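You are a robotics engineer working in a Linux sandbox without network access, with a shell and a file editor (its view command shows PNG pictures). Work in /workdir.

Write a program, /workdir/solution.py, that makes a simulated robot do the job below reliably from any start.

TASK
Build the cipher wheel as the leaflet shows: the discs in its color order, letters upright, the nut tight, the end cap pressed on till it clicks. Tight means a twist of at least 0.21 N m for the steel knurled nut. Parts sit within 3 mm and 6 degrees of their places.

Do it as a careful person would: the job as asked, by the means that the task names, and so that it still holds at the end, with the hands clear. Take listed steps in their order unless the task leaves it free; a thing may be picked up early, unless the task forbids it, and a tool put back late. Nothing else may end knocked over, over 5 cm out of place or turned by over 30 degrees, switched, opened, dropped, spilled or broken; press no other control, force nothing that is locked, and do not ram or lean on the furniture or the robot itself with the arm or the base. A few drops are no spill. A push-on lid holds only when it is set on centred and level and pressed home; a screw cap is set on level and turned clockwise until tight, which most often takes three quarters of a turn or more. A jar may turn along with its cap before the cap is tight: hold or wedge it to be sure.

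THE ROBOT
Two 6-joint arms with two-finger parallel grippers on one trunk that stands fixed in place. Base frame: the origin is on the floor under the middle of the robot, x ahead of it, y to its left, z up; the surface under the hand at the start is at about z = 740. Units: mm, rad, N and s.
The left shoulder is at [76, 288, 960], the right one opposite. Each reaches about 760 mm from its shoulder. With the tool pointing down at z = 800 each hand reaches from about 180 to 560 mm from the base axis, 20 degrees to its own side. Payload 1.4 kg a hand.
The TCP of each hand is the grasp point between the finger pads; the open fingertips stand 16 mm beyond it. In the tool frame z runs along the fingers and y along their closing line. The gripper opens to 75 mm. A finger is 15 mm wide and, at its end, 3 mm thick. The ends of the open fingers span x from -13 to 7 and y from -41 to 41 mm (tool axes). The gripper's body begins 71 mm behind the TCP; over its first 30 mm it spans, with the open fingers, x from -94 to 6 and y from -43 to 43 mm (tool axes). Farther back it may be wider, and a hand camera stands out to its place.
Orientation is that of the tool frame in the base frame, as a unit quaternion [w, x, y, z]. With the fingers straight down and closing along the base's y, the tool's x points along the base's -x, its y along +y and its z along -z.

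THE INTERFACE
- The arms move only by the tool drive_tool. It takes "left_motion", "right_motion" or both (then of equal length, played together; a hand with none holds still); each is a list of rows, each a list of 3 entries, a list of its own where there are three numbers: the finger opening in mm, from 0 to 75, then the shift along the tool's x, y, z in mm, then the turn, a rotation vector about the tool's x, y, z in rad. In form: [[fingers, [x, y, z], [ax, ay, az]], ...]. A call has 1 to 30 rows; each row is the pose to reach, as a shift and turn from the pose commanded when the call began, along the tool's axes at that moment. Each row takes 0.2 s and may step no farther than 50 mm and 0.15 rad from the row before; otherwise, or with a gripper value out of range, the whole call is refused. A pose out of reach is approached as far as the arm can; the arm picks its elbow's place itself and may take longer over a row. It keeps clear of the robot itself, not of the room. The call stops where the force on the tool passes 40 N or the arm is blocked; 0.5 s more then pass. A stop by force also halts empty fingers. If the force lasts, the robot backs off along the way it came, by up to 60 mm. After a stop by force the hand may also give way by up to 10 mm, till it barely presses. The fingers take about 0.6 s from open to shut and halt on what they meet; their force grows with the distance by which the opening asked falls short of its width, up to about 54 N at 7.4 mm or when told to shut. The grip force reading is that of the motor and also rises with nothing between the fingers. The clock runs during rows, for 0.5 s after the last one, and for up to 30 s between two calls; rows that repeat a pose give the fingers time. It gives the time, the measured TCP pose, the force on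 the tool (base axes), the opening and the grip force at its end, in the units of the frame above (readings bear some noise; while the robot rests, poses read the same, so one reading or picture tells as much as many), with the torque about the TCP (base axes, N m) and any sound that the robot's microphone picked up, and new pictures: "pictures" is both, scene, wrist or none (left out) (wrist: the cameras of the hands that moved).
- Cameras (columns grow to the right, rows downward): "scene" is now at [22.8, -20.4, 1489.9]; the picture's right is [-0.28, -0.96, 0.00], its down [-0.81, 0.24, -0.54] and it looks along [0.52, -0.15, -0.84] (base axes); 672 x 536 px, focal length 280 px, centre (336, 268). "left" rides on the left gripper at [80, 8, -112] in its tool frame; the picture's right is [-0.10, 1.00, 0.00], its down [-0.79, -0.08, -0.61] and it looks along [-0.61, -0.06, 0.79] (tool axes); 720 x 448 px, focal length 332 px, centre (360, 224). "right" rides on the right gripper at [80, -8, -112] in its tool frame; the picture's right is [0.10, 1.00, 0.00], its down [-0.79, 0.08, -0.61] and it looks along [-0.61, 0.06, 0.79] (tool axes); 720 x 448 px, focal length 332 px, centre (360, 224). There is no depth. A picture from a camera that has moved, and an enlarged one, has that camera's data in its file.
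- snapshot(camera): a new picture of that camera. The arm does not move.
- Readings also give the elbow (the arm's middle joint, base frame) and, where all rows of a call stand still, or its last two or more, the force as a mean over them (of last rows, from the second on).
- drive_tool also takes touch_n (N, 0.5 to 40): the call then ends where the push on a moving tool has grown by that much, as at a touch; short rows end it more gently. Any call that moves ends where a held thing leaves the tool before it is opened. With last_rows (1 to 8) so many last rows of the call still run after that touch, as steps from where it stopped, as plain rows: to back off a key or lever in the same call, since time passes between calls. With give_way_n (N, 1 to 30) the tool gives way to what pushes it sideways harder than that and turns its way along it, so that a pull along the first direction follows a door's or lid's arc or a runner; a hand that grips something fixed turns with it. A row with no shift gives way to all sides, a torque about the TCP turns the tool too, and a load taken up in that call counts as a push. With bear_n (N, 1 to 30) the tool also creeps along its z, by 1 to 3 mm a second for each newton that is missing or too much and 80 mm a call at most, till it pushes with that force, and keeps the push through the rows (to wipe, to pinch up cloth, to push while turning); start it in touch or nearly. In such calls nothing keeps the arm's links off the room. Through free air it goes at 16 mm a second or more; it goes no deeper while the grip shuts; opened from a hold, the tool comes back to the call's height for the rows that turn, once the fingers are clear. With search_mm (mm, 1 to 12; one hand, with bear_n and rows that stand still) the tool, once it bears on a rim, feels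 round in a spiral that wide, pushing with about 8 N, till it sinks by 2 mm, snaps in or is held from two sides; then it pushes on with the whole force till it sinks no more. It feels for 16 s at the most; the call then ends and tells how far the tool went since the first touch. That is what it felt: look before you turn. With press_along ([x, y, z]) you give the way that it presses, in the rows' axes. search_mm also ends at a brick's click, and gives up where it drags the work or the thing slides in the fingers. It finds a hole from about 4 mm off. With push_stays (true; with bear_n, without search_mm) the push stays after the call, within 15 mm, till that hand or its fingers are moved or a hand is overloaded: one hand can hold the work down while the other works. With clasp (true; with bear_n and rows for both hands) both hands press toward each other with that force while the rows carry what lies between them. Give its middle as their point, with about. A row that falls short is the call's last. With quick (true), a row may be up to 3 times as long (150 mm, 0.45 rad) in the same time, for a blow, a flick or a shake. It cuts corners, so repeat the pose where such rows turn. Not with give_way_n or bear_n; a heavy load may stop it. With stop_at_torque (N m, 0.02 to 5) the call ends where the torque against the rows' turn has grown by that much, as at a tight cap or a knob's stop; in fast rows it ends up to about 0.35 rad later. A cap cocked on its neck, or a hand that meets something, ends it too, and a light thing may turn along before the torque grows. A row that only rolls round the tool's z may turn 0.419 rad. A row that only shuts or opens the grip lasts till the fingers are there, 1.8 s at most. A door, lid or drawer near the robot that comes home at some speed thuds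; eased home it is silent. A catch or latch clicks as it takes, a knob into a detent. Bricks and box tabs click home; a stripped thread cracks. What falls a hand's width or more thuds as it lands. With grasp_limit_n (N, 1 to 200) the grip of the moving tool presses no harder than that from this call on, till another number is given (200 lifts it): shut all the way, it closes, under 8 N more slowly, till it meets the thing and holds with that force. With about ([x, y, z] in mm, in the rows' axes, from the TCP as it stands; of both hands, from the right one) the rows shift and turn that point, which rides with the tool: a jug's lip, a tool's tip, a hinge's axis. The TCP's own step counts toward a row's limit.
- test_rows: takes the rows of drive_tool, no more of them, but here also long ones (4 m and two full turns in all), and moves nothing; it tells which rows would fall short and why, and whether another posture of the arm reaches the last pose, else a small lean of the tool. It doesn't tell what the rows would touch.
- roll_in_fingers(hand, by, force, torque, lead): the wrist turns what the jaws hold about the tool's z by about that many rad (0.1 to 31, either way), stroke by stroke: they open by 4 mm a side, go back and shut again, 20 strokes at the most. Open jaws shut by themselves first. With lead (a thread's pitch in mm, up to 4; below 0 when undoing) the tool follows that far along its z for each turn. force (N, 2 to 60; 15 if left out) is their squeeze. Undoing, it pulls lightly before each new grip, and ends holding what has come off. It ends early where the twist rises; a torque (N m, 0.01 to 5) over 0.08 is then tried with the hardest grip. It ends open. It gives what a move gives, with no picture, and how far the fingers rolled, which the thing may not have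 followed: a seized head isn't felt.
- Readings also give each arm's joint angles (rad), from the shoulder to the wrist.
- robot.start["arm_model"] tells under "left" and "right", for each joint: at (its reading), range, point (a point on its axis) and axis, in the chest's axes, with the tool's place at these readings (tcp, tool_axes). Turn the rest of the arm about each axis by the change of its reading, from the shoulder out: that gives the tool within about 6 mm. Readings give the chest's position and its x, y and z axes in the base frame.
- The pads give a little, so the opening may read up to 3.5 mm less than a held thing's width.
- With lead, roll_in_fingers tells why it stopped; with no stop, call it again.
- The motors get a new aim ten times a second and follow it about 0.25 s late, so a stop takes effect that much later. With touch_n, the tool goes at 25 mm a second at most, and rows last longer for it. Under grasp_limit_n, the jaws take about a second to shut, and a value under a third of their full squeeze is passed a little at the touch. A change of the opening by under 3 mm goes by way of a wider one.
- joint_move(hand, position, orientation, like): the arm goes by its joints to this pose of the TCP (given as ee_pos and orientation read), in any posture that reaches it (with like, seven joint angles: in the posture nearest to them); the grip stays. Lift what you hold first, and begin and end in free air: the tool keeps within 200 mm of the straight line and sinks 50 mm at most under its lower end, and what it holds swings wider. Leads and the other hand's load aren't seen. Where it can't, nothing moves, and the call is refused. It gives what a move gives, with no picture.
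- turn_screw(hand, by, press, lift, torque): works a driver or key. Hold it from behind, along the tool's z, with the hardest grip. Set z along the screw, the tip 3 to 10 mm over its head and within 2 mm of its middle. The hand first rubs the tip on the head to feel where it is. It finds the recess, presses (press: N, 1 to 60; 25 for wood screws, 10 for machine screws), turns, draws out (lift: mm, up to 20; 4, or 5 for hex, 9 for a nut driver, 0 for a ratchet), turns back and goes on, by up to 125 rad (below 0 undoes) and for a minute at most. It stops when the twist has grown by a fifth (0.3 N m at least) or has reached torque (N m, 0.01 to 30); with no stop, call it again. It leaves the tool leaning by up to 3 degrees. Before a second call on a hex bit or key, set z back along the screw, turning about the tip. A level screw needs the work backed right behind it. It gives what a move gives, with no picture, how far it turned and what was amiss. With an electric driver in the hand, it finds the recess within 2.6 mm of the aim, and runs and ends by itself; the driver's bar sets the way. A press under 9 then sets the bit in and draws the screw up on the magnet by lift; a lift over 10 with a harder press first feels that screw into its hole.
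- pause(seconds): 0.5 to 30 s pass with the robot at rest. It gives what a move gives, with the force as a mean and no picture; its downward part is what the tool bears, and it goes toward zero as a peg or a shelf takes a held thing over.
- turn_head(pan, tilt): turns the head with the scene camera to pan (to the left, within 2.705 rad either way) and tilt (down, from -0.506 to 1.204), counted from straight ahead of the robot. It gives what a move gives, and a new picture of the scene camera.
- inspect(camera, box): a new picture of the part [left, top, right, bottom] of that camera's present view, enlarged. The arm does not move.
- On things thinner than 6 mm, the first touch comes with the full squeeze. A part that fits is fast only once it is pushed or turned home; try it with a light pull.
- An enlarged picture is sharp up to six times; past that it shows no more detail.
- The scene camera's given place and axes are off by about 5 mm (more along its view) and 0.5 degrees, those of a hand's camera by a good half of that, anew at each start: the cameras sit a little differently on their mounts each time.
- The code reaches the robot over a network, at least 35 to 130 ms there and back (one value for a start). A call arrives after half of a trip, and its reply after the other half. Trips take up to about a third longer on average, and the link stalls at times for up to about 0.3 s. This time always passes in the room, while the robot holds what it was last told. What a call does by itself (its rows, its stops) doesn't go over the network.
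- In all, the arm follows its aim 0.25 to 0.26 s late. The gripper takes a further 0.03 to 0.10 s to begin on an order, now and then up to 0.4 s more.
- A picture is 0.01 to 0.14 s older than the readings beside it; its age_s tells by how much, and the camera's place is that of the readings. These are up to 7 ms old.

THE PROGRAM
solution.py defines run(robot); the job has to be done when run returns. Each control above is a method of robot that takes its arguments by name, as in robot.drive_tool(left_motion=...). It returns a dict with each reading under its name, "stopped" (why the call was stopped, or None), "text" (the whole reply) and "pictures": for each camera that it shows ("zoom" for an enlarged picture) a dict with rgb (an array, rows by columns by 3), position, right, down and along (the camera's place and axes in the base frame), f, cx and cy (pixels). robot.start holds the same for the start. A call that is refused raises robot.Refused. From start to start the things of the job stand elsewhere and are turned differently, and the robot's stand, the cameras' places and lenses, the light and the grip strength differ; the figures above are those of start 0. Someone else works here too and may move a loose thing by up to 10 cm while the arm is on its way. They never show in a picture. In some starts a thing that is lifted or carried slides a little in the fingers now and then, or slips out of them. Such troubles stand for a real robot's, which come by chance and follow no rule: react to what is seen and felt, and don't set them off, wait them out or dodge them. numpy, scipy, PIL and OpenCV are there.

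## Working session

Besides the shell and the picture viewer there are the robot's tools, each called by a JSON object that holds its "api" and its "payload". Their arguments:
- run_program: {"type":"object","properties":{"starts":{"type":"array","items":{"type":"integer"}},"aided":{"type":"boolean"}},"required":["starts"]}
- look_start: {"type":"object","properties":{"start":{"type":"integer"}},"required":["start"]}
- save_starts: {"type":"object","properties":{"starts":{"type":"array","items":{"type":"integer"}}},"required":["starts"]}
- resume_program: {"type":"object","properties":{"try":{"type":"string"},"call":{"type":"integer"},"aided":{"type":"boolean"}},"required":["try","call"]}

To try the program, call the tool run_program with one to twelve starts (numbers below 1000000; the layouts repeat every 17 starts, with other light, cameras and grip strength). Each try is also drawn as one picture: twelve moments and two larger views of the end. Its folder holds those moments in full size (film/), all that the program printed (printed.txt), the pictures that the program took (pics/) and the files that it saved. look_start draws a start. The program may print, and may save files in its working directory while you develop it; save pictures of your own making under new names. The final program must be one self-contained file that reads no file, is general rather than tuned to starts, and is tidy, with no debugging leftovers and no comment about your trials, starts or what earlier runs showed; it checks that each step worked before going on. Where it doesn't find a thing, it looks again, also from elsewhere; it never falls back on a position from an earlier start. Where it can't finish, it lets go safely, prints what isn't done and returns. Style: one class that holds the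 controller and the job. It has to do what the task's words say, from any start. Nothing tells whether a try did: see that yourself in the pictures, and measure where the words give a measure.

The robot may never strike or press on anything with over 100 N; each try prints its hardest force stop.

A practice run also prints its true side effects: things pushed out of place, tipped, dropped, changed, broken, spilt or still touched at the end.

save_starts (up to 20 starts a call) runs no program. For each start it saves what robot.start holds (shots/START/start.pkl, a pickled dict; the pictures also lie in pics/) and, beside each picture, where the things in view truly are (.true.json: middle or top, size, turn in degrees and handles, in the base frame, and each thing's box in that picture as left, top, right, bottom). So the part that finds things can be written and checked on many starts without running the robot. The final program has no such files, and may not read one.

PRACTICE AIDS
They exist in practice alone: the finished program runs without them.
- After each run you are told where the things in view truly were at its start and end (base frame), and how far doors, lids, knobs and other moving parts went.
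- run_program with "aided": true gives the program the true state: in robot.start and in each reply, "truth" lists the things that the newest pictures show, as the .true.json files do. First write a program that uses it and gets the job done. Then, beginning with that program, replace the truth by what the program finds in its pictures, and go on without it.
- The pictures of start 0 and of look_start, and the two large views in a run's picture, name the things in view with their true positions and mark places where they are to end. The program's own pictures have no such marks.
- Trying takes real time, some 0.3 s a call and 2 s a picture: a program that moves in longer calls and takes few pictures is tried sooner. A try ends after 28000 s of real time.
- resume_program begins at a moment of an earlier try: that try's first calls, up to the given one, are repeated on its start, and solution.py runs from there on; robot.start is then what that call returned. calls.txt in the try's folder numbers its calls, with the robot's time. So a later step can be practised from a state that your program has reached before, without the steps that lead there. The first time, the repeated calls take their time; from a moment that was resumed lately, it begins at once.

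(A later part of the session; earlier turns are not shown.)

View /workdir/view/p1.png

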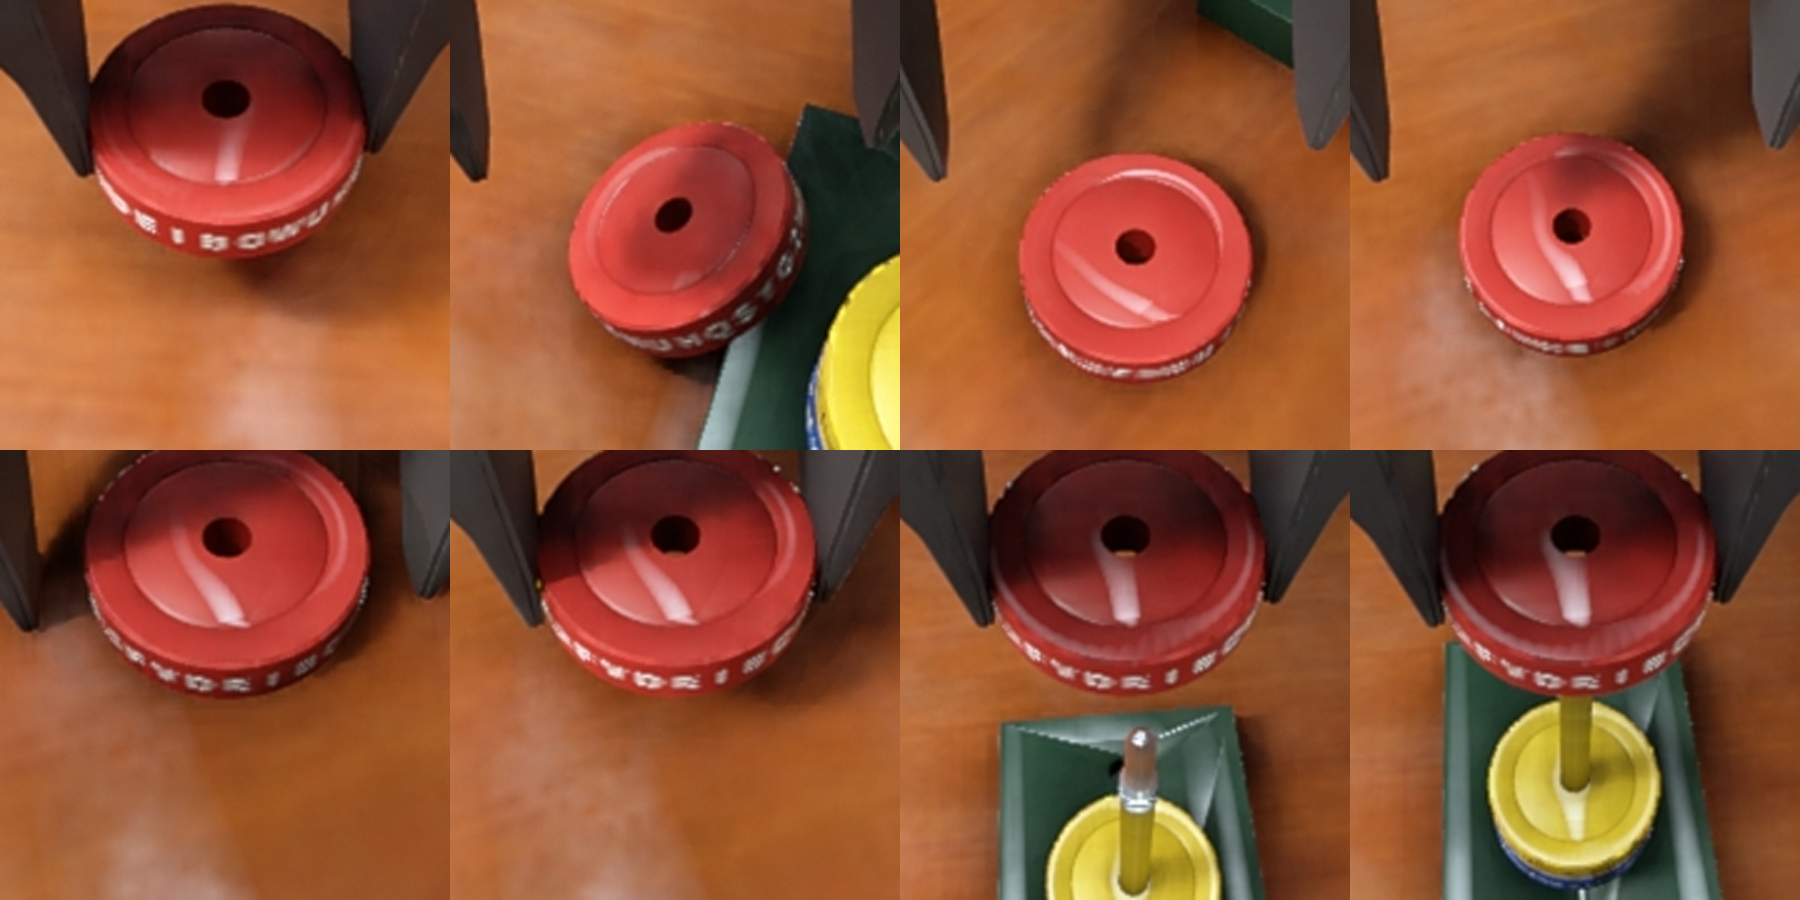

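{"api": "run_program", "payload": {"starts": [314,315,316,317,318,319,320,321,322,323,324,325]}}

```text
start 314: the program ran to its end; ended at 589 s after 262 calls; force stops 0; side effects: none; picture: runs/047_start314/film.png
truly, at the start (base frame, mm): green iron foot middle [567.0, -45.0, 810.0], turned -52.0 degrees; blue cipher disc middle [373.0, -86.0, 746.0], turned 165.0 degrees; yellow cipher disc middle [587.0, 189.0, 746.0], turned 124.0 degrees; red cipher disc middle [410.0, -182.0, 746.0], turned 79.0 degrees; white cipher disc middle [412.0, -260.0, 746.0], turned -95.0 degrees; purple cipher disc middle [612.0, 75.0, 746.0], turned 151.0 degrees; orange cipher disc middle [493.0, -217.0, 746.0], turned 103.0 degrees; teal cipher disc middle [424.0, 87.0, 746.0], turned -13.0 degrees; brass post middle [606.0, -164.0, 799.0], turned 71.0 degrees; brass post middle [590.0, -209.0, 799.0], turned 71.0 degrees; maple bridge middle [453.0, -83.0, 745.0], turned -101.0 degrees; steel knurled nut middle [518.0, 60.0, 747.0], turned -94.0 degrees; white end cap middle [441.0, 145.0, 750.0], turned -76.0 degrees; brass thumb nut middle [475.0, 244.0, 747.0], turned 90.0 degrees; brass thumb nut middle [455.0, 298.0, 747.0], turned 90.0 degrees; post holder middle [598.0, -187.0, 748.0], turned -109.0 degrees
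truly, at the end (base frame, mm): green iron foot middle [424.0, -35.0, 810.0], turned -51.0 degrees; blue cipher disc middle [424.0, -35.0, 763.0], turned 161.0 degrees; yellow cipher disc middle [424.0, -35.0, 775.0], turned 101.0 degrees; red cipher disc middle [424.0, -35.0, 787.0], turned 76.0 degrees; white cipher disc middle [424.0, -35.0, 799.0], turned -109.0 degrees; purple cipher disc middle [424.0, -35.0, 811.0], turned 120.0 degrees; orange cipher disc middle [424.0, -35.0, 823.0], turned 120.0 degrees; teal cipher disc middle [424.0, -35.0, 835.0], turned -47.0 degrees; brass post middle [399.0, -4.0, 800.0], turned 1.0 degrees; brass post middle [449.0, -66.0, 800.0], turned -170.0 degrees; maple bridge middle [424.0, -35.0, 848.0], turned -52.0 degrees; steel knurled nut middle [424.0, -35.0, 860.0], turned -157.0 degrees; white end cap middle [424.0, -35.0, 881.0], turned -79.0 degrees; red stamp handle middle [410.0, 420.0, 768.0], turned -90.0 degrees; letter block middle [425.0, 550.0, 756.0], turned -90.0 degrees; cipher leaflet middle [481.0, -538.0, 873.0], turned -89.0 degrees
truly, parts that move: crayon case lid turns from 0 (shut) to 115 (open) degrees: -0 at the start, -0 to -0 on the way, -0 at the end; hole punch lever turns from 0 (shut) to 27 (open) degrees: -0 at the start, -0 to -0 on the way, -0 at the end
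The cipher wheel is built.

start 315: the program ran to its end; ended at 641 s after 299 calls; force stops 0; side effects: none; picture: runs/047_start315/film.png
truly, at the start (base frame, mm): green iron foot middle [477.0, 2.0, 810.0], turned 8.0 degrees; blue cipher disc middle [272.0, -180.0, 746.0], turned -93.0 degrees; yellow cipher disc middle [518.0, 212.0, 746.0], turned 65.0 degrees; red cipher disc middle [301.0, 163.0, 746.0], turned -120.0 degrees; white cipher disc middle [344.0, -171.0, 746.0], turned -86.0 degrees; purple cipher disc middle [519.0, 104.0, 746.0], turned -124.0 degrees; orange cipher disc middle [338.0, -84.0, 746.0], turned -169.0 degrees; teal cipher disc middle [374.0, 249.0, 746.0], turned 89.0 degrees; brass post middle [427.0, -119.0, 799.0], turned 80.0 degrees; brass post middle [419.0, -166.0, 799.0], turned 80.0 degrees; maple bridge middle [434.0, 147.0, 745.0], turned -98.0 degrees; steel knurled nut middle [264.0, 267.0, 747.0], turned 167.0 degrees; white end cap middle [492.0, 325.0, 750.0], turned 76.0 degrees; brass thumb nut middle [375.0, 344.0, 747.0], turned 90.0 degrees; post holder middle [423.0, -142.0, 748.0], turned -100.0 degrees; letter block middle [430.0, 390.0, 756.0], turned -87.0 degrees
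truly, at the end (base frame, mm): green iron foot middle [412.0, 10.0, 810.0], turned 7.0 degrees; blue cipher disc middle [412.0, 11.0, 763.0], turned -112.0 degrees; yellow cipher disc middle [412.0, 10.0, 775.0], turned 46.0 degrees; red cipher disc middle [412.0, 10.0, 787.0], turned -120.0 degrees; white cipher disc middle [412.0, 10.0, 799.0], turned -90.0 degrees; purple cipher disc middle [412.0, 11.0, 811.0], turned -135.0 degrees; orange cipher disc middle [412.0, 10.0, 823.0], turned -179.0 degrees; teal cipher disc middle [412.0, 10.0, 835.0], turned 59.0 degrees; brass post middle [451.0, 15.0, 800.0], turned 57.0 degrees; brass post middle [372.0, 6.0, 800.0], turned 83.0 degrees; maple bridge middle [411.0, 11.0, 848.0], turned 6.0 degrees; steel knurled nut middle [412.0, 10.0, 860.0], turned 126.0 degrees; white end cap middle [412.0, 10.0, 881.0], turned 66.0 degrees; red stamp handle middle [310.0, 520.0, 768.0], turned -90.0 degrees; cipher leaflet middle [399.0, -439.0, 873.0], turned -91.0 degrees; brass thumb nut middle [355.0, 398.0, 747.0], turned 90.0 degrees
truly, parts that move: crayon case lid turns from 0 (shut) to 115 (open) degrees: -0 at the start, -0 to -0 on the way, -0 at the end; hole punch lever turns from 0 (shut) to 27 (open) degrees: -0 at the start, -0 to -0 on the way, -0 at the end
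The cipher wheel is built.

start 316: the program ran to its end; ended at 621 s after 246 calls; force stops 0; side effects: none; picture: runs/047_start316/film.png
truly, at the start (base frame, mm): green iron foot middle [485.0, -5.0, 810.0], turned -90.0 degrees; blue cipher disc middle [359.0, 86.0, 746.0], turned 117.0 degrees; yellow cipher disc middle [545.0, 227.0, 746.0], turned -164.0 degrees; red cipher disc middle [440.0, 115.0, 746.0], turned -176.0 degrees; white cipher disc middle [441.0, -136.0, 746.0], turned -129.0 degrees; purple cipher disc middle [549.0, 133.0, 746.0], turned -15.0 degrees; orange cipher disc middle [366.0, -170.0, 746.0], turned -14.0 degrees; teal cipher disc middle [370.0, 179.0, 746.0], turned 170.0 degrees; brass post middle [515.0, -133.0, 799.0], turned 84.0 degrees; brass post middle [510.0, -181.0, 799.0], turned 84.0 degrees; maple bridge middle [363.0, -25.0, 745.0], turned -132.0 degrees; steel knurled nut middle [557.0, 56.0, 747.0], turned -90.0 degrees; white end cap middle [366.0, 250.0, 750.0], turned -178.0 degrees; post holder middle [512.0, -157.0, 748.0], turned -96.0 degrees; brass thumb nut middle [425.0, 294.0, 747.0], turned 90.0 degrees; brass thumb nut middle [405.0, 348.0, 747.0], turned 90.0 degrees
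truly, at the end (base frame, mm): green iron foot middle [414.0, -7.0, 810.0], turned -91.0 degrees; blue cipher disc middle [414.0, -7.0, 763.0], turned 115.0 degrees; yellow cipher disc middle [414.0, -7.0, 775.0], turned -177.0 degrees; red cipher disc middle [414.0, -7.0, 787.0], turned -178.0 degrees; white cipher disc middle [415.0, -7.0, 799.0], turned -101.0 degrees; purple cipher disc middle [415.0, -7.0, 811.0], turned -37.0 degrees; orange cipher disc middle [414.0, -7.0, 823.0], turned -6.0 degrees; teal cipher disc middle [415.0, -7.0, 835.0], turned 158.0 degrees; brass post middle [413.0, -47.0, 800.0], turned 144.0 degrees; brass post middle [416.0, 33.0, 800.0], turned 163.0 degrees; maple bridge middle [414.0, -7.0, 848.0], turned -93.0 degrees; steel knurled nut middle [414.0, -7.0, 860.0], turned -152.0 degrees; white end cap middle [414.0, -7.0, 881.0], turned 161.0 degrees; red stamp handle middle [360.0, 470.0, 768.0], turned -90.0 degrees; cipher leaflet middle [436.0, -472.0, 873.0], turned -96.0 degrees; brass thumb nut middle [405.0, 348.0, 747.0], turned 90.0 degrees
truly, parts that move: hole punch lever turns from 0 (shut) to 27 (open) degrees: -0 at the start, -0 to -0 on the way, -0 at the end; crayon case lid turns from 0 (shut) to 115 (open) degrees: -0 at the start, -0 to -0 on the way, -0 at the end
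The cipher wheel is built.

start 317: the program ran to its end; ended at 501 s after 206 calls; force stops 0; side effects: none; picture: runs/047_start317/film.png
truly, at the start (base frame, mm): green iron foot middle [391.0, -45.0, 810.0], turned -93.0 degrees; blue cipher disc middle [275.0, -270.0, 746.0], turned -146.0 degrees; yellow cipher disc middle [246.0, 156.0, 746.0], turned 6.0 degrees; red cipher disc middle [343.0, 103.0, 746.0], turned 110.0 degrees; white cipher disc middle [345.0, -164.0, 746.0], turned 97.0 degrees; purple cipher disc middle [365.0, 178.0, 746.0], turned -87.0 degrees; orange cipher disc middle [256.0, -170.0, 746.0], turned -168.0 degrees; teal cipher disc middle [455.0, 134.0, 746.0], turned 59.0 degrees; brass post middle [408.0, -199.0, 799.0], turned 88.0 degrees; brass post middle [407.0, -247.0, 799.0], turned 88.0 degrees; maple bridge middle [285.0, 0.0, 745.0], turned -87.0 degrees; steel knurled nut middle [228.0, 31.0, 747.0], turned 42.0 degrees; white end cap middle [422.0, -138.0, 750.0], turned -82.0 degrees; post holder middle [408.0, -223.0, 748.0], turned -92.0 degrees; brass thumb nut middle [325.0, 244.0, 747.0], turned 90.0 degrees; hole punch lever middle [552.0, -350.0, 795.0], turned to -0.0 degrees (shut 0.0, open 27.0)
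truly, at the end (base frame, mm): green iron foot middle [389.0, -44.0, 810.0], turned -94.0 degrees; blue cipher disc middle [389.0, -44.0, 763.0], turned -120.0 degrees; yellow cipher disc middle [389.0, -44.0, 775.0], turned -19.0 degrees; red cipher disc middle [389.0, -44.0, 787.0], turned 105.0 degrees; white cipher disc middle [389.0, -44.0, 799.0], turned 52.0 degrees; purple cipher disc middle [390.0, -44.0, 811.0], turned -115.0 degrees; orange cipher disc middle [390.0, -44.0, 823.0], turned 137.0 degrees; teal cipher disc middle [389.0, -44.0, 835.0], turned 21.0 degrees; brass post middle [386.0, -84.0, 800.0], turned 160.0 degrees; brass post middle [392.0, -4.0, 800.0], turned 168.0 degrees; maple bridge middle [389.0, -44.0, 848.0], turned -95.0 degrees; steel knurled nut middle [389.0, -44.0, 860.0], turned 29.0 degrees; white end cap middle [389.0, -44.0, 881.0], turned -65.0 degrees; cipher leaflet middle [319.0, -536.0, 873.0], turned -88.0 degrees; red stamp handle middle [260.0, 420.0, 768.0], turned -90.0 degrees; letter block middle [275.0, 550.0, 756.0], turned -90.0 degrees
truly, parts that move: hole punch lever turns from 0 (shut) to 27 (open) degrees: -0 at the start, -0 to -0 on the way, -0 at the end; crayon case lid turns from 0 (shut) to 115 (open) degrees: -0 at the start, -0 to -0 on the way, -0 at the end
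The cipher wheel is built.

start 318: the program ran to its end; ended at 663 s after 279 calls; force stops 0; side effects: none; picture: runs/047_start318/film.png
truly, at the start (base frame, mm): green iron foot middle [414.0, 14.0, 810.0], turned -16.0 degrees; blue cipher disc middle [257.0, -118.0, 746.0], turned 67.0 degrees; yellow cipher disc middle [377.0, 323.0, 746.0], turned -19.0 degrees; red cipher disc middle [215.0, 298.0, 746.0], turned -163.0 degrees; white cipher disc middle [188.0, 73.0, 746.0], turned 162.0 degrees; purple cipher disc middle [408.0, 128.0, 746.0], turned -119.0 degrees; orange cipher disc middle [284.0, 131.0, 746.0], turned 18.0 degrees; teal cipher disc middle [288.0, 236.0, 746.0], turned 99.0 degrees; brass post middle [398.0, -118.0, 799.0], turned 80.0 degrees; brass post middle [390.0, -165.0, 799.0], turned 80.0 degrees; maple bridge middle [294.0, 2.0, 745.0], turned 102.0 degrees; steel knurled nut middle [217.0, 137.0, 747.0], turned 92.0 degrees; white end cap middle [224.0, 232.0, 750.0], turned -16.0 degrees; brass thumb nut middle [275.0, 344.0, 747.0], turned 90.0 degrees; post holder middle [394.0, -142.0, 748.0], turned -100.0 degrees; letter block middle [330.0, 390.0, 756.0], turned -87.0 degrees
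truly, at the end (base frame, mm): green iron foot middle [390.0, -41.0, 810.0], turned -14.0 degrees; blue cipher disc middle [390.0, -41.0, 763.0], turned 34.0 degrees; yellow cipher disc middle [390.0, -41.0, 775.0], turned -74.0 degrees; red cipher disc middle [390.0, -41.0, 787.0], turned -8.0 degrees; white cipher disc middle [390.0, -41.0, 799.0], turned 151.0 degrees; purple cipher disc middle [390.0, -41.0, 811.0], turned -144.0 degrees; orange cipher disc middle [390.0, -41.0, 823.0], turned -15.0 degrees; teal cipher disc middle [390.0, -41.0, 835.0], turned 98.0 degrees; brass post middle [428.0, -51.0, 800.0], turned 34.0 degrees; brass post middle [351.0, -31.0, 800.0], turned 130.0 degrees; maple bridge middle [390.0, -41.0, 848.0], turned -15.0 degrees; steel knurled nut middle [390.0, -41.0, 860.0], turned -6.0 degrees; white end cap middle [390.0, -41.0, 881.0], turned -141.0 degrees; red stamp handle middle [210.0, 520.0, 768.0], turned -90.0 degrees; cipher leaflet middle [341.0, -421.0, 873.0], turned -88.0 degrees; brass thumb nut middle [255.0, 398.0, 747.0], turned 90.0 degrees
truly, parts that move: crayon case lid turns from 0 (shut) to 115 (open) degrees: -0 at the start, -0 to -0 on the way, -0 at the end; hole punch lever turns from 0 (shut) to 27 (open) degrees: -0 at the start, -0 to -0 on the way, -0 at the end
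Trying to set the foot within reach: the foot has been moved.
Trying to put on the yellow disc: the yellow disc has slipped out of the fingers.
The cipher wheel is built.

start 319: the program ran to its end; ended at 604 s after 264 calls; force stops 0; side effects: none; picture: runs/047_start319/film.png
truly, at the start (base frame, mm): green iron foot middle [567.0, 57.0, 810.0], turned 1.0 degrees; blue cipher disc middle [423.0, 12.0, 746.0], turned -15.0 degrees; yellow cipher disc middle [433.0, 87.0, 746.0], turned -10.0 degrees; red cipher disc middle [428.0, 191.0, 746.0], turned -159.0 degrees; white cipher disc middle [460.0, -72.0, 746.0], turned -157.0 degrees; purple cipher disc middle [556.0, 191.0, 746.0], turned -111.0 degrees; orange cipher disc middle [366.0, -67.0, 746.0], turned -32.0 degrees; teal cipher disc middle [399.0, 278.0, 746.0], turned -8.0 degrees; brass post middle [553.0, -30.0, 799.0], turned 72.0 degrees; brass post middle [537.0, -75.0, 799.0], turned 72.0 degrees; maple bridge middle [337.0, 39.0, 745.0], turned 108.0 degrees; steel knurled nut middle [348.0, 144.0, 747.0], turned -34.0 degrees; white end cap middle [307.0, -145.0, 750.0], turned -66.0 degrees; brass thumb nut middle [425.0, 344.0, 747.0], turned 90.0 degrees; brass thumb nut middle [405.0, 398.0, 747.0], turned 90.0 degrees; letter block middle [480.0, 390.0, 756.0], turned -87.0 degrees
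truly, at the end (base frame, mm): green iron foot middle [434.0, 54.0, 810.0], turned 0.0 degrees; blue cipher disc middle [434.0, 53.0, 763.0], turned -10.0 degrees; yellow cipher disc middle [434.0, 53.0, 775.0], turned -15.0 degrees; red cipher disc middle [434.0, 54.0, 787.0], turned -93.0 degrees; white cipher disc middle [434.0, 54.0, 799.0], turned -124.0 degrees; purple cipher disc middle [434.0, 54.0, 811.0], turned -119.0 degrees; orange cipher disc middle [434.0, 54.0, 823.0], turned -8.0 degrees; teal cipher disc middle [434.0, 54.0, 835.0], turned -53.0 degrees; brass post middle [394.0, 54.0, 800.0], turned 35.0 degrees; brass post middle [474.0, 54.0, 800.0], turned 50.0 degrees; maple bridge middle [433.0, 54.0, 848.0], turned 179.0 degrees; steel knurled nut middle [434.0, 54.0, 860.0], turned -88.0 degrees; white end cap middle [434.0, 54.0, 881.0], turned -60.0 degrees; red stamp handle middle [360.0, 520.0, 768.0], turned -90.0 degrees; cipher leaflet middle [426.0, -402.0, 873.0], turned -97.0 degrees; brass thumb nut middle [405.0, 398.0, 747.0], turned 90.0 degrees
truly, parts that move: crayon case lid turns from 0 (shut) to 115 (open) degrees: -0 at the start, -0 to -0 on the way, -0 at the end; hole punch lever turns from 0 (shut) to 27 (open) degrees: -0 at the start, -0 to -0 on the way, -0 at the end
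Trying to put on the red disc: the fingers have not closed on the red disc.
The cipher wheel is built.

start 320: the program ran to its end; ended at 616 s after 270 calls; force stops 0; side effects: none; picture: runs/047_start320/film.png
truly, at the start (base frame, mm): green iron foot middle [615.0, -14.0, 810.0], turned -20.0 degrees; blue cipher disc middle [452.0, -265.0, 746.0], turned 60.0 degrees; yellow cipher disc middle [557.0, 143.0, 746.0], turned -105.0 degrees; red cipher disc middle [398.0, 165.0, 746.0], turned -170.0 degrees; white cipher disc middle [547.0, -123.0, 746.0], turned 149.0 degrees; purple cipher disc middle [458.0, 83.0, 746.0], turned -85.0 degrees; orange cipher disc middle [459.0, -184.0, 746.0], turned -89.0 degrees; teal cipher disc middle [500.0, 14.0, 746.0], turned 2.0 degrees; brass post middle [582.0, -223.0, 799.0], turned 76.0 degrees; brass post middle [571.0, -270.0, 799.0], turned 76.0 degrees; maple bridge middle [375.0, 2.0, 745.0], turned -107.0 degrees; steel knurled nut middle [604.0, 211.0, 747.0], turned 60.0 degrees; white end cap middle [435.0, -126.0, 750.0], turned 11.0 degrees; red stamp handle middle [410.0, 420.0, 768.0], turned -90.0 degrees; letter block middle [425.0, 550.0, 756.0], turned -90.0 degrees; letter frame middle [474.0, 420.0, 765.0], turned -90.0 degrees
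truly, at the end (base frame, mm): green iron foot middle [430.0, -49.0, 810.0], turned -20.0 degrees; blue cipher disc middle [430.0, -49.0, 763.0], turned -16.0 degrees; yellow cipher disc middle [430.0, -49.0, 775.0], turned -129.0 degrees; red cipher disc middle [430.0, -49.0, 787.0], turned 167.0 degrees; white cipher disc middle [430.0, -49.0, 799.0], turned 153.0 degrees; purple cipher disc middle [430.0, -49.0, 811.0], turned -121.0 degrees; orange cipher disc middle [430.0, -49.0, 823.0], turned -86.0 degrees; teal cipher disc middle [430.0, -49.0, 835.0], turned 8.0 degrees; brass post middle [467.0, -63.0, 800.0], turned 50.0 degrees; brass post middle [392.0, -35.0, 800.0], turned 120.0 degrees; maple bridge middle [429.0, -48.0, 848.0], turned -21.0 degrees; steel knurled nut middle [430.0, -49.0, 860.0], turned -20.0 degrees; white end cap middle [430.0, -49.0, 881.0], turned 55.0 degrees; red stamp handle middle [410.0, 420.0, 768.0], turned -90.0 degrees; letter block middle [425.0, 550.0, 756.0], turned -90.0 degrees; letter frame middle [474.0, 420.0, 765.0], turned -90.0 degrees
truly, parts that move: crayon case lid turns from 0 (shut) to 115 (open) degrees: -0 at the start, -0 to -0 on the way, -0 at the end; hole punch lever turns from 0 (shut) to 27 (open) degrees: -0 at the start, -0 to -0 on the way, -0 at the end
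Trying to press on the end cap: the fingers do not get down beside the end cap.
The cipher wheel is built.

start 321: the program ran to its end; ended at 639 s after 290 calls; force stops 0; side effects: none; picture: runs/047_start321/film.png
truly, at the start (base frame, mm): green iron foot middle [437.0, -24.0, 810.0], turned -46.0 degrees; blue cipher disc middle [262.0, -223.0, 746.0], turned 83.0 degrees; yellow cipher disc middle [460.0, 268.0, 746.0], turned -20.0 degrees; red cipher disc middle [331.0, 107.0, 746.0], turned -175.0 degrees; white cipher disc middle [351.0, -176.0, 746.0], turned -115.0 degrees; purple cipher disc middle [409.0, 110.0, 746.0], turned -63.0 degrees; orange cipher disc middle [267.0, -117.0, 746.0], turned -44.0 degrees; teal cipher disc middle [381.0, 231.0, 746.0], turned 58.0 degrees; brass post middle [438.0, -166.0, 799.0], turned 110.0 degrees; brass post middle [454.0, -211.0, 799.0], turned 110.0 degrees; maple bridge middle [244.0, -1.0, 745.0], turned -116.0 degrees; steel knurled nut middle [269.0, 112.0, 747.0], turned -174.0 degrees; white end cap middle [311.0, 222.0, 750.0], turned 4.0 degrees; post holder middle [446.0, -189.0, 748.0], turned -70.0 degrees; brass thumb nut middle [325.0, 294.0, 747.0], turned 90.0 degrees; letter block middle [380.0, 340.0, 756.0], turned -87.0 degrees
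truly, at the end (base frame, mm): green iron foot middle [437.0, -24.0, 810.0], turned -46.0 degrees; blue cipher disc middle [436.0, -24.0, 763.0], turned -28.0 degrees; yellow cipher disc middle [437.0, -24.0, 775.0], turned -46.0 degrees; red cipher disc middle [437.0, -24.0, 787.0], turned -178.0 degrees; white cipher disc middle [437.0, -24.0, 799.0], turned -107.0 degrees; purple cipher disc middle [437.0, -24.0, 811.0], turned -46.0 degrees; orange cipher disc middle [437.0, -24.0, 823.0], turned -57.0 degrees; teal cipher disc middle [437.0, -24.0, 835.0], turned 56.0 degrees; brass post middle [409.0, 5.0, 800.0], turned -138.0 degrees; brass post middle [464.0, -53.0, 800.0], turned 52.0 degrees; maple bridge middle [437.0, -24.0, 848.0], turned 133.0 degrees; steel knurled nut middle [437.0, -24.0, 860.0], turned 91.0 degrees; white end cap middle [437.0, -24.0, 881.0], turned 12.0 degrees; cipher leaflet middle [320.0, -490.0, 873.0], turned -89.0 degrees; red stamp handle middle [260.0, 470.0, 768.0], turned -90.0 degrees; brass thumb nut middle [305.0, 348.0, 747.0], turned 90.0 degrees
truly, parts that move: crayon case lid turns from 0 (shut) to 115 (open) degrees: -0 at the start, -0 to -0 on the way, -0 at the end; hole punch lever turns from 0 (shut) to 27 (open) degrees: -0 at the start, -0 to -0 on the way, -0 at the end
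The cipher wheel is built.

start 322: the program ran to its end; ended at 591 s after 243 calls; force stops 0; side effects: none; picture: runs/047_start322/film.png
truly, at the start (base frame, mm): green iron foot middle [458.0, 3.0, 810.0], turned -99.0 degrees; blue cipher disc middle [308.0, -211.0, 746.0], turned 83.0 degrees; yellow cipher disc middle [510.0, 229.0, 746.0], turned 62.0 degrees; red cipher disc middle [390.0, 202.0, 746.0], turned 152.0 degrees; white cipher disc middle [400.0, -166.0, 746.0], turned -22.0 degrees; purple cipher disc middle [481.0, 139.0, 746.0], turned -74.0 degrees; orange cipher disc middle [319.0, -130.0, 746.0], turned -25.0 degrees; teal cipher disc middle [289.0, 221.0, 746.0], turned 36.0 degrees; brass post middle [477.0, -179.0, 799.0], turned 96.0 degrees; brass post middle [483.0, -226.0, 799.0], turned 96.0 degrees; maple bridge middle [343.0, -10.0, 745.0], turned -64.0 degrees; steel knurled nut middle [345.0, 113.0, 747.0], turned 0.0 degrees; white end cap middle [267.0, 110.0, 750.0], turned -40.0 degrees; brass thumb nut middle [375.0, 294.0, 747.0], turned 90.0 degrees; post holder middle [480.0, -202.0, 748.0], turned -84.0 degrees; brass thumb nut middle [355.0, 348.0, 747.0], turned 90.0 degrees
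truly, at the end (base frame, mm): green iron foot middle [458.0, 3.0, 810.0], turned -100.0 degrees; blue cipher disc middle [458.0, 3.0, 763.0], turned 51.0 degrees; yellow cipher disc middle [458.0, 3.0, 775.0], turned 51.0 degrees; red cipher disc middle [458.0, 3.0, 787.0], turned 145.0 degrees; white cipher disc middle [458.0, 3.0, 799.0], turned 5.0 degrees; purple cipher disc middle [458.0, 3.0, 811.0], turned -90.0 degrees; orange cipher disc middle [458.0, 3.0, 823.0], turned -12.0 degrees; teal cipher disc middle [458.0, 3.0, 835.0], turned 38.0 degrees; brass post middle [465.0, 43.0, 800.0], turned 159.0 degrees; brass post middle [451.0, -36.0, 800.0], turned -116.0 degrees; maple bridge middle [458.0, 3.0, 848.0], turned 79.0 degrees; steel knurled nut middle [458.0, 3.0, 860.0], turned -63.0 degrees; white end cap middle [458.0, 3.0, 881.0], turned -16.0 degrees; red stamp handle middle [310.0, 470.0, 768.0], turned -90.0 degrees; cipher leaflet middle [396.0, -487.0, 873.0], turned -91.0 degrees; brass thumb nut middle [355.0, 348.0, 747.0], turned 90.0 degrees
truly, parts that move: crayon case lid turns from 0 (shut) to 115 (open) degrees: -0 at the start, -0 to -0 on the way, -0 at the end; hole punch lever turns from 0 (shut) to 27 (open) degrees: -0 at the start, -0 to -0 on the way, -0 at the end
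The cipher wheel is built.

start 323: the program ran to its end; ended at 706 s after 318 calls; force stops 0; side effects: none; picture: runs/047_start323/film.png
truly, at the start (base frame, mm): green iron foot middle [563.0, -113.0, 810.0], turned -43.0 degrees; blue cipher disc middle [342.0, -312.0, 746.0], turned 98.0 degrees; yellow cipher disc middle [562.0, 109.0, 746.0], turned 169.0 degrees; red cipher disc middle [423.0, -38.0, 746.0], turned -57.0 degrees; white cipher disc middle [427.0, -309.0, 746.0], turned -28.0 degrees; purple cipher disc middle [533.0, 25.0, 746.0], turned -126.0 degrees; orange cipher disc middle [421.0, -176.0, 746.0], turned -170.0 degrees; teal cipher disc middle [483.0, 120.0, 746.0], turned -17.0 degrees; brass post middle [508.0, -255.0, 799.0], turned 97.0 degrees; brass post middle [513.0, -303.0, 799.0], turned 97.0 degrees; maple bridge middle [341.0, -152.0, 745.0], turned -104.0 degrees; steel knurled nut middle [349.0, 27.0, 747.0], turned 113.0 degrees; white end cap middle [378.0, 93.0, 750.0], turned 123.0 degrees; post holder middle [511.0, -279.0, 748.0], turned -83.0 degrees; brass thumb nut middle [425.0, 194.0, 747.0], turned 90.0 degrees; brass thumb nut middle [405.0, 248.0, 747.0], turned 90.0 degrees
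truly, at the end (base frame, mm): green iron foot middle [426.0, -32.0, 810.0], turned -44.0 degrees; blue cipher disc middle [426.0, -32.0, 763.0], turned 130.0 degrees; yellow cipher disc middle [426.0, -31.0, 775.0], turned 156.0 degrees; red cipher disc middle [426.0, -32.0, 787.0], turned -63.0 degrees; white cipher disc middle [426.0, -31.0, 799.0], turned 77.0 degrees; purple cipher disc middle [427.0, -32.0, 811.0], turned -129.0 degrees; orange cipher disc middle [427.0, -32.0, 823.0], turned -156.0 degrees; teal cipher disc middle [426.0, -31.0, 835.0], turned -15.0 degrees; brass post middle [455.0, -60.0, 800.0], turned 39.0 degrees; brass post middle [398.0, -4.0, 800.0], turned 49.0 degrees; maple bridge middle [426.0, -32.0, 848.0], turned 135.0 degrees; steel knurled nut middle [426.0, -32.0, 860.0], turned 70.0 degrees; white end cap middle [426.0, -32.0, 881.0], turned 110.0 degrees; red stamp handle middle [360.0, 370.0, 768.0], turned -90.0 degrees; letter block middle [375.0, 500.0, 756.0], turned -90.0 degrees; letter frame middle [424.0, 370.0, 765.0], turned -90.0 degrees
truly, parts that move: crayon case lid turns from 0 (shut) to 115 (open) degrees: -0 at the start, -0 to -0 on the way, -0 at the end; hole punch lever turns from 0 (shut) to 27 (open) degrees: -0 at the start, -0 to -0 on the way, -0 at the end
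Trying to put on the teal disc: the teal disc has slipped out of the fingers.
The cipher wheel is built.

start 324: the program ran to its end; ended at 517 s after 215 calls; force stops 0; side effects: none; picture: runs/047_start324/film.png
truly, at the start (base frame, mm): green iron foot middle [358.0, 106.0, 810.0], turned -91.0 degrees; blue cipher disc middle [258.0, -101.0, 746.0], turned 61.0 degrees; yellow cipher disc middle [456.0, 332.0, 746.0], turned -151.0 degrees; red cipher disc middle [231.0, 96.0, 746.0], turned -101.0 degrees; white cipher disc middle [342.0, -38.0, 746.0], turned -135.0 degrees; purple cipher disc middle [444.0, 182.0, 746.0], turned 80.0 degrees; orange cipher disc middle [257.0, -6.0, 746.0], turned -60.0 degrees; teal cipher disc middle [348.0, 242.0, 746.0], turned 52.0 degrees; brass post middle [419.0, -33.0, 799.0], turned 83.0 degrees; brass post middle [413.0, -80.0, 799.0], turned 83.0 degrees; maple bridge middle [233.0, 199.0, 745.0], turned -72.0 degrees; steel knurled nut middle [257.0, 300.0, 747.0], turned -38.0 degrees; white end cap middle [242.0, 408.0, 750.0], turned 129.0 degrees; brass thumb nut middle [325.0, 394.0, 747.0], turned 90.0 degrees; post holder middle [416.0, -56.0, 748.0], turned -97.0 degrees; letter block middle [380.0, 440.0, 756.0], turned -87.0 degrees
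truly, at the end (base frame, mm): green iron foot middle [358.0, 107.0, 810.0], turned -92.0 degrees; blue cipher disc middle [358.0, 106.0, 763.0], turned 107.0 degrees; yellow cipher disc middle [358.0, 107.0, 775.0], turned 172.0 degrees; red cipher disc middle [358.0, 107.0, 787.0], turned -96.0 degrees; white cipher disc middle [358.0, 107.0, 799.0], turned -60.0 degrees; purple cipher disc middle [358.0, 107.0, 811.0], turned 65.0 degrees; orange cipher disc middle [358.0, 107.0, 823.0], turned -17.0 degrees; teal cipher disc middle [358.0, 107.0, 835.0], turned 27.0 degrees; brass post middle [359.0, 147.0, 800.0], turned 40.0 degrees; brass post middle [357.0, 67.0, 800.0], turned 140.0 degrees; maple bridge middle [358.0, 107.0, 848.0], turned -93.0 degrees; steel knurled nut middle [358.0, 107.0, 860.0], turned -59.0 degrees; white end cap middle [358.0, 107.0, 881.0], turned 14.0 degrees; cipher leaflet middle [359.0, -385.0, 873.0], turned -93.0 degrees; brass thumb nut middle [305.0, 448.0, 747.0], turned 90.0 degrees; brass thumb nut middle [325.0, 394.0, 747.0], turned 90.0 degrees
truly, parts that move: hole punch lever turns from 0 (shut) to 27 (open) degrees: -0 at the start, -0 to -0 on the way, -0 at the end; crayon case lid turns from 0 (shut) to 115 (open) degrees: -0 at the start, -0 to -0 on the way, -0 at the end
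The cipher wheel is built.

start 325: the program ran to its end; ended at 536 s after 233 calls; force stops 0; side effects: none; picture: runs/047_start325/film.png
truly, at the start (base frame, mm): green iron foot middle [548.0, -34.0, 810.0], turned -20.0 degrees; blue cipher disc middle [430.0, -152.0, 746.0], turned -30.0 degrees; yellow cipher disc middle [562.0, 246.0, 746.0], turned -174.0 degrees; red cipher disc middle [395.0, 252.0, 746.0], turned 173.0 degrees; white cipher disc middle [377.0, -59.0, 746.0], turned 4.0 degrees; purple cipher disc middle [589.0, 77.0, 746.0], turned 101.0 degrees; orange cipher disc middle [367.0, 84.0, 746.0], turned -177.0 degrees; teal cipher disc middle [411.0, 174.0, 746.0], turned 54.0 degrees; brass post middle [598.0, -134.0, 799.0], turned 75.0 degrees; brass post middle [585.0, -180.0, 799.0], turned 75.0 degrees; maple bridge middle [404.0, -230.0, 745.0], turned 178.0 degrees; steel knurled nut middle [445.0, 71.0, 747.0], turned 156.0 degrees; white end cap middle [503.0, 194.0, 750.0], turned -49.0 degrees; brass thumb nut middle [475.0, 294.0, 747.0], turned 90.0 degrees; brass thumb nut middle [455.0, 348.0, 747.0], turned 90.0 degrees; letter block middle [530.0, 340.0, 756.0], turned -87.0 degrees
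truly, at the end (base frame, mm): green iron foot middle [424.0, -28.0, 810.0], turned -21.0 degrees; blue cipher disc middle [424.0, -28.0, 763.0], turned -23.0 degrees; yellow cipher disc middle [424.0, -28.0, 775.0], turned 154.0 degrees; red cipher disc middle [424.0, -28.0, 787.0], turned 142.0 degrees; white cipher disc middle [424.0, -28.0, 799.0], turned 5.0 degrees; purple cipher disc middle [424.0, -28.0, 811.0], turned 100.0 degrees; orange cipher disc middle [424.0, -28.0, 823.0], turned -180.0 degrees; teal cipher disc middle [424.0, -28.0, 835.0], turned 22.0 degrees; brass post middle [387.0, -13.0, 800.0], turned 30.0 degrees; brass post middle [461.0, -42.0, 800.0], turned 42.0 degrees; maple bridge middle [424.0, -28.0, 848.0], turned 158.0 degrees; steel knurled nut middle [424.0, -28.0, 860.0], turned 108.0 degrees; white end cap middle [424.0, -28.0, 881.0], turned -61.0 degrees; red stamp handle middle [410.0, 470.0, 768.0], turned -90.0 degrees; cipher leaflet middle [465.0, -481.0, 873.0], turned -91.0 degrees; letter block middle [425.0, 600.0, 756.0], turned -90.0 degrees
truly, parts that move: hole punch lever turns from 0 (shut) to 27 (open) degrees: -0 at the start, -0 to -0 on the way, -0 at the end; crayon case lid turns from 0 (shut) to 115 (open) degrees: -0 at the start, -0 to -0 on the way, -0 at the end
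The cipher wheel is built.
```

```bash
cd /workdir; cat src/b_vision.py src/c_find.py src/d_plan.py | grep -n '#\|"""' | cut -c1-170; awk 'length>120' solution.py | wc -l; grep -c '^class ' solution.py; grep -n 'print(' solution.py
```

```text
3:# ---------------------------------------------------------------- geometry
34:    """The angle between two sides of a triangle."""
51:    """The place of something that is given in another place's axes."""
72:    """Signed distance from a box, given how far the points lie outside it along each axis."""
99:    """Evenly spaced points on the lines, and the lines' directions there."""
112:    """The lines on which a solid shows edges to the eye; with no eye, those of its top face."""
142:    """Points of a solid that show its colour."""
160:# ---------------------------------------------------------------- pictures
163:    """A picture with its camera, its colours and the direction of its edges.
166:    """
182:    """The pixels of the points; with shifts, one row of them for each shift."""
195:    """The image's values at the nearest pixels, and zero outside it."""
210:    """How well the pixels fit the colour, from 0 to 1. Glare pales a colour and turns warm hues toward yellow."""
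223:    """For each shift, how well the points lie on edges that run along their tangents, from -1 to 1."""
231:    """How far in front of the robot's stand the lines of sight pass."""
244:    """Points and tangents of the edges in view, and the share of them that lies in the clear picture."""
254:    """How well the solid shows its colour; below zero for a disc that plainly shows another disc's."""
265:    """The places, among all origins and yaws, at which the solids match the picture best."""
295:    """The offset along each normal to the likeliest edge, and how far that edge can be trusted."""
308:    """Moves a model from start until its edges lie on the picture's.
312:    """
338:    """Fits the solids coarsely, then finely. The result tells how well its edges fit, and with colours, as match."""
351:# ---------------------------------------------------------------- finding things
354:    """Pixels of bare table: wide, smooth regions in the table's main colour, glare and shade included."""
366:    """The table's convex outline, as rows (a, b, c) with a x + b y + c <= 0 inside.
369:    """
383:    """Points on the highest things that could stand where the picture shows no bare table."""
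394:    """Points all over the leaflet, which is found by its printed leaf; none if that is not plain to see."""
412:    """The place seen, stood on the map's table; of two like ends, the same one stays in front as earlier."""
418:    """The place of a round thing, spun about its axis so that its x runs down the slope."""
424:    """The same place of a post, with its other end counted as the top."""
429:    """A post's place, turned about its middle so that it lies level."""
435:    """How far a thing's lowest point is above the table."""
451:    """Candidates for a thing that stands on the table at one of the origins; a post may also lie there."""
475:    """The best fit of a thing within reach of its guessed place, and within rise of that height."""
486:    """The foot tipped about its plate: by steps toward the camera, and sideways as suits its axle best."""
497:    """The best fit of the foot. Its many like edges call for starts at several leans."""
511:    """The best fit of a thing that has been dropped: it may lie on others or lean on them."""
522:    """The cap stands or lies on its side. End on, it looks alike either way round, so then the guess decides."""
544:    """How well the picture shows the edges of the solids at that place."""
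553:    """The foot with what has been set on it; nut is the height of the nut's underside."""
577:    """Marks the pixels that the hand covers; with front_only, those in front of what it holds."""
590:    """Where the picture shows the tool to be, judged by the outline of its fingertips."""
601:    """Where the held part is: within doubt of the guess, unless it has plainly slid in the fingers."""
613:    """The held post moved so that both its ends lie on the picture's; its long sides tell little of that."""
639:    """Where a held post is, near the guess."""
649:    """Where a held post is that may have swung and slid far between the pads.
652:    """
669:# ---------------------------------------------------------------- planning
703:    """How far the poses are from the joints' limits and from the robot's body; below zero they are out of reach.
706:    """
729:    """For each pose, the least distance from the obstacle points to the hand and to the solids that it holds."""
754:    """Tool poses, by tilt and yaw, with the pads on the upright through the point and the fingertips level with it."""
763:    """Tool poses, by tilt and yaw, that hold the part at that place, ahead of its middle by the offset."""
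771:    """What speaks against coming down by rise to each pose: the arm's limits, the tilt and things close by."""
785:    """What speaks against looking at the point from each pose: the robot's stand may be in the way."""
791:    """The length of steps between poses, with turns counted as the time that they take."""
796:    """Poses to pass through: straight above the way, scattered about it, and up or back from its ends."""
808:    """Up to two poses on the way from start to goal that keep the way short, within reach and clear of things."""
837:    """Poses one row apart through the corners, slow at both ends and at sharp bends."""
0
1
2004:                print(f"Trying to {title}: {trouble}.")
2016:        print("Not done: " + "; ".join(title for title, _ in steps) + "." if steps else "The cipher wheel is built.")
```

```bash
cd /workdir; cmp solution.py solution_v13.py && cmp solution.py runs/047_start318/solution.py && echo same; for s in 318 319 323 320; do echo $s; ls runs/047_start$s/pics | grep -v json | tr '\n' ' ' | sed 's/\.png//g' | grep -oP '(\S+ ){0,5}\d+_scene (\S+ ){0,14}' | tail -2; done
```

```text
same
318
000_left 000_right 000_scene 005_scene 006_zoom 007_zoom 008_left 012_right 015_scene 016_zoom 017_zoom 018_scene 019_zoom 020_zoom 021_left 025_right 028_scene 029_zoom 
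052_left 053_left 056_left 058_left 059_left 064_scene 065_zoom 066_zoom 067_left 070_left 072_left 073_left 075_left 076_left 077_left 082_left 084_left 086_left 088_left 090_left 
319
000_left 000_right 000_scene 007_scene 008_zoom 009_zoom 010_left 014_right 017_scene 018_zoom 019_zoom 020_left 023_left 025_left 031_left 032_left 035_left 037_left 
079_left 080_left 084_left 085_left 088_left 094_scene 095_zoom 096_zoom 097_left 100_left 102_left 103_left 105_left 106_left 107_left 108_left 112_left 114_right 117_right 119_right 
323
000_left 000_right 000_scene 005_scene 006_zoom 007_zoom 008_left 012_right 015_scene 016_zoom 017_zoom 018_right 021_right 023_right 029_right 030_right 033_right 035_right 
129_right 132_left 134_left 136_left 137_left 142_scene 143_zoom 144_zoom 145_left 147_left 149_left 151_left 152_left 153_left 157_left 160_right 162_right 164_right 165_right 166_right 
320
000_left 000_right 000_scene 005_scene 006_zoom 007_zoom 008_left 012_right 015_scene 016_zoom 017_zoom 020_left 022_left 025_left 030_left 035_right 037_right 040_right 
271_right 290_right 291_right 293_right 294_right 300_scene 301_zoom 302_zoom 303_right 305_right 307_right 308_right 309_right 310_right 314_right 
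```

```bash
cd /workdir; python3 - <<'E'
import cv2,numpy as np,glob
rows=[]
for s,ns in ((318,(56,58,73,75,77)),(319,(88,97,102,103,107)),(323,(136,137,149,151,153))):
    r=[]
    for n in ns:
        f=glob.glob(f'runs/047_start{s}/pics/{n:03d}_*.png')[0]
        c=cv2.resize(cv2.imread(f)[::-1,::-1][180:350,275:445],None,fx=2.3,fy=2.3,interpolation=cv2.INTER_CUBIC)
        cv2.putText(c,f'{s}:{n}',(5,22),0,.7,(0,255,255),2); r.append(c)
    rows.append(np.hstack(r))
cv2.imwrite('view/p1.png',np.vstack(rows))
E
```

```text
(no output)
```

View /workdir/view/p1.png

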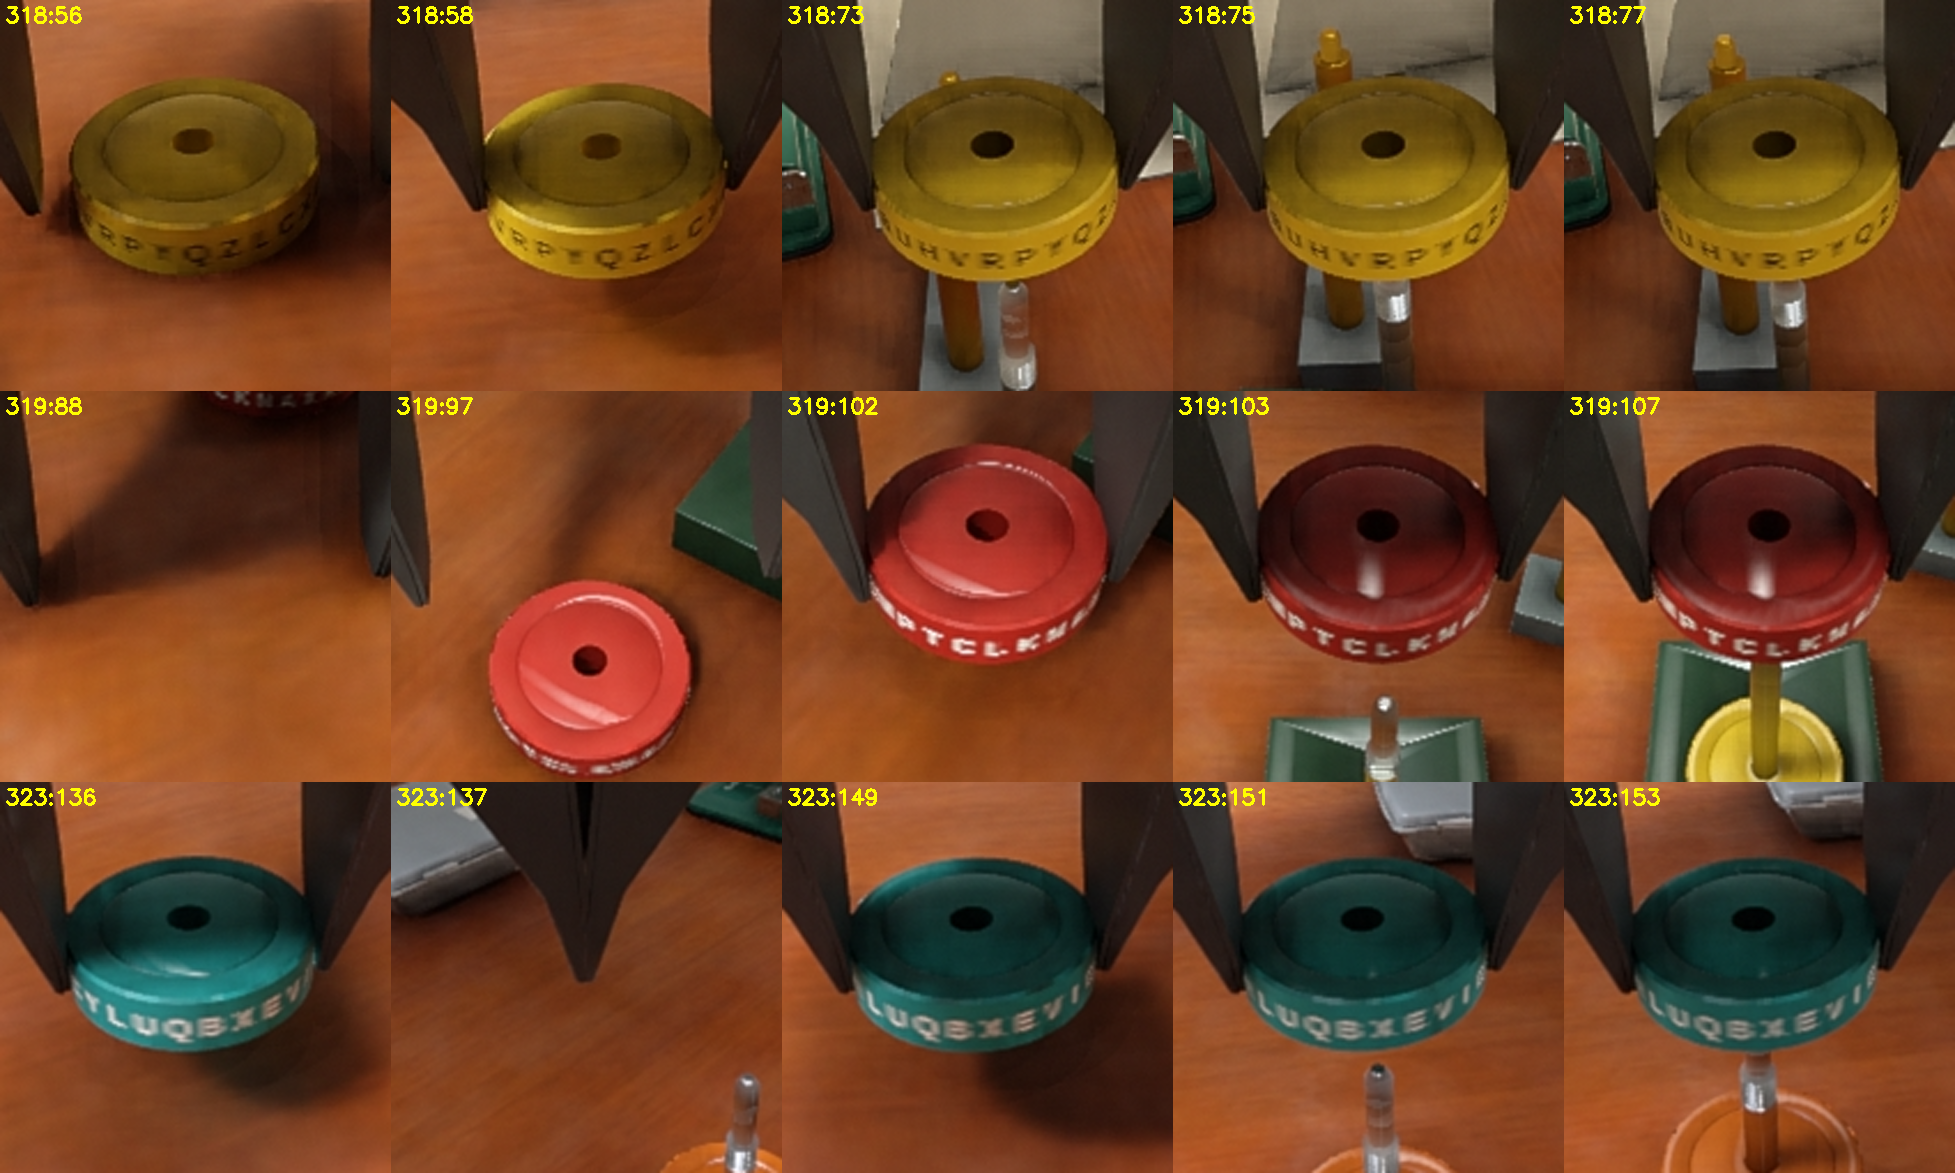

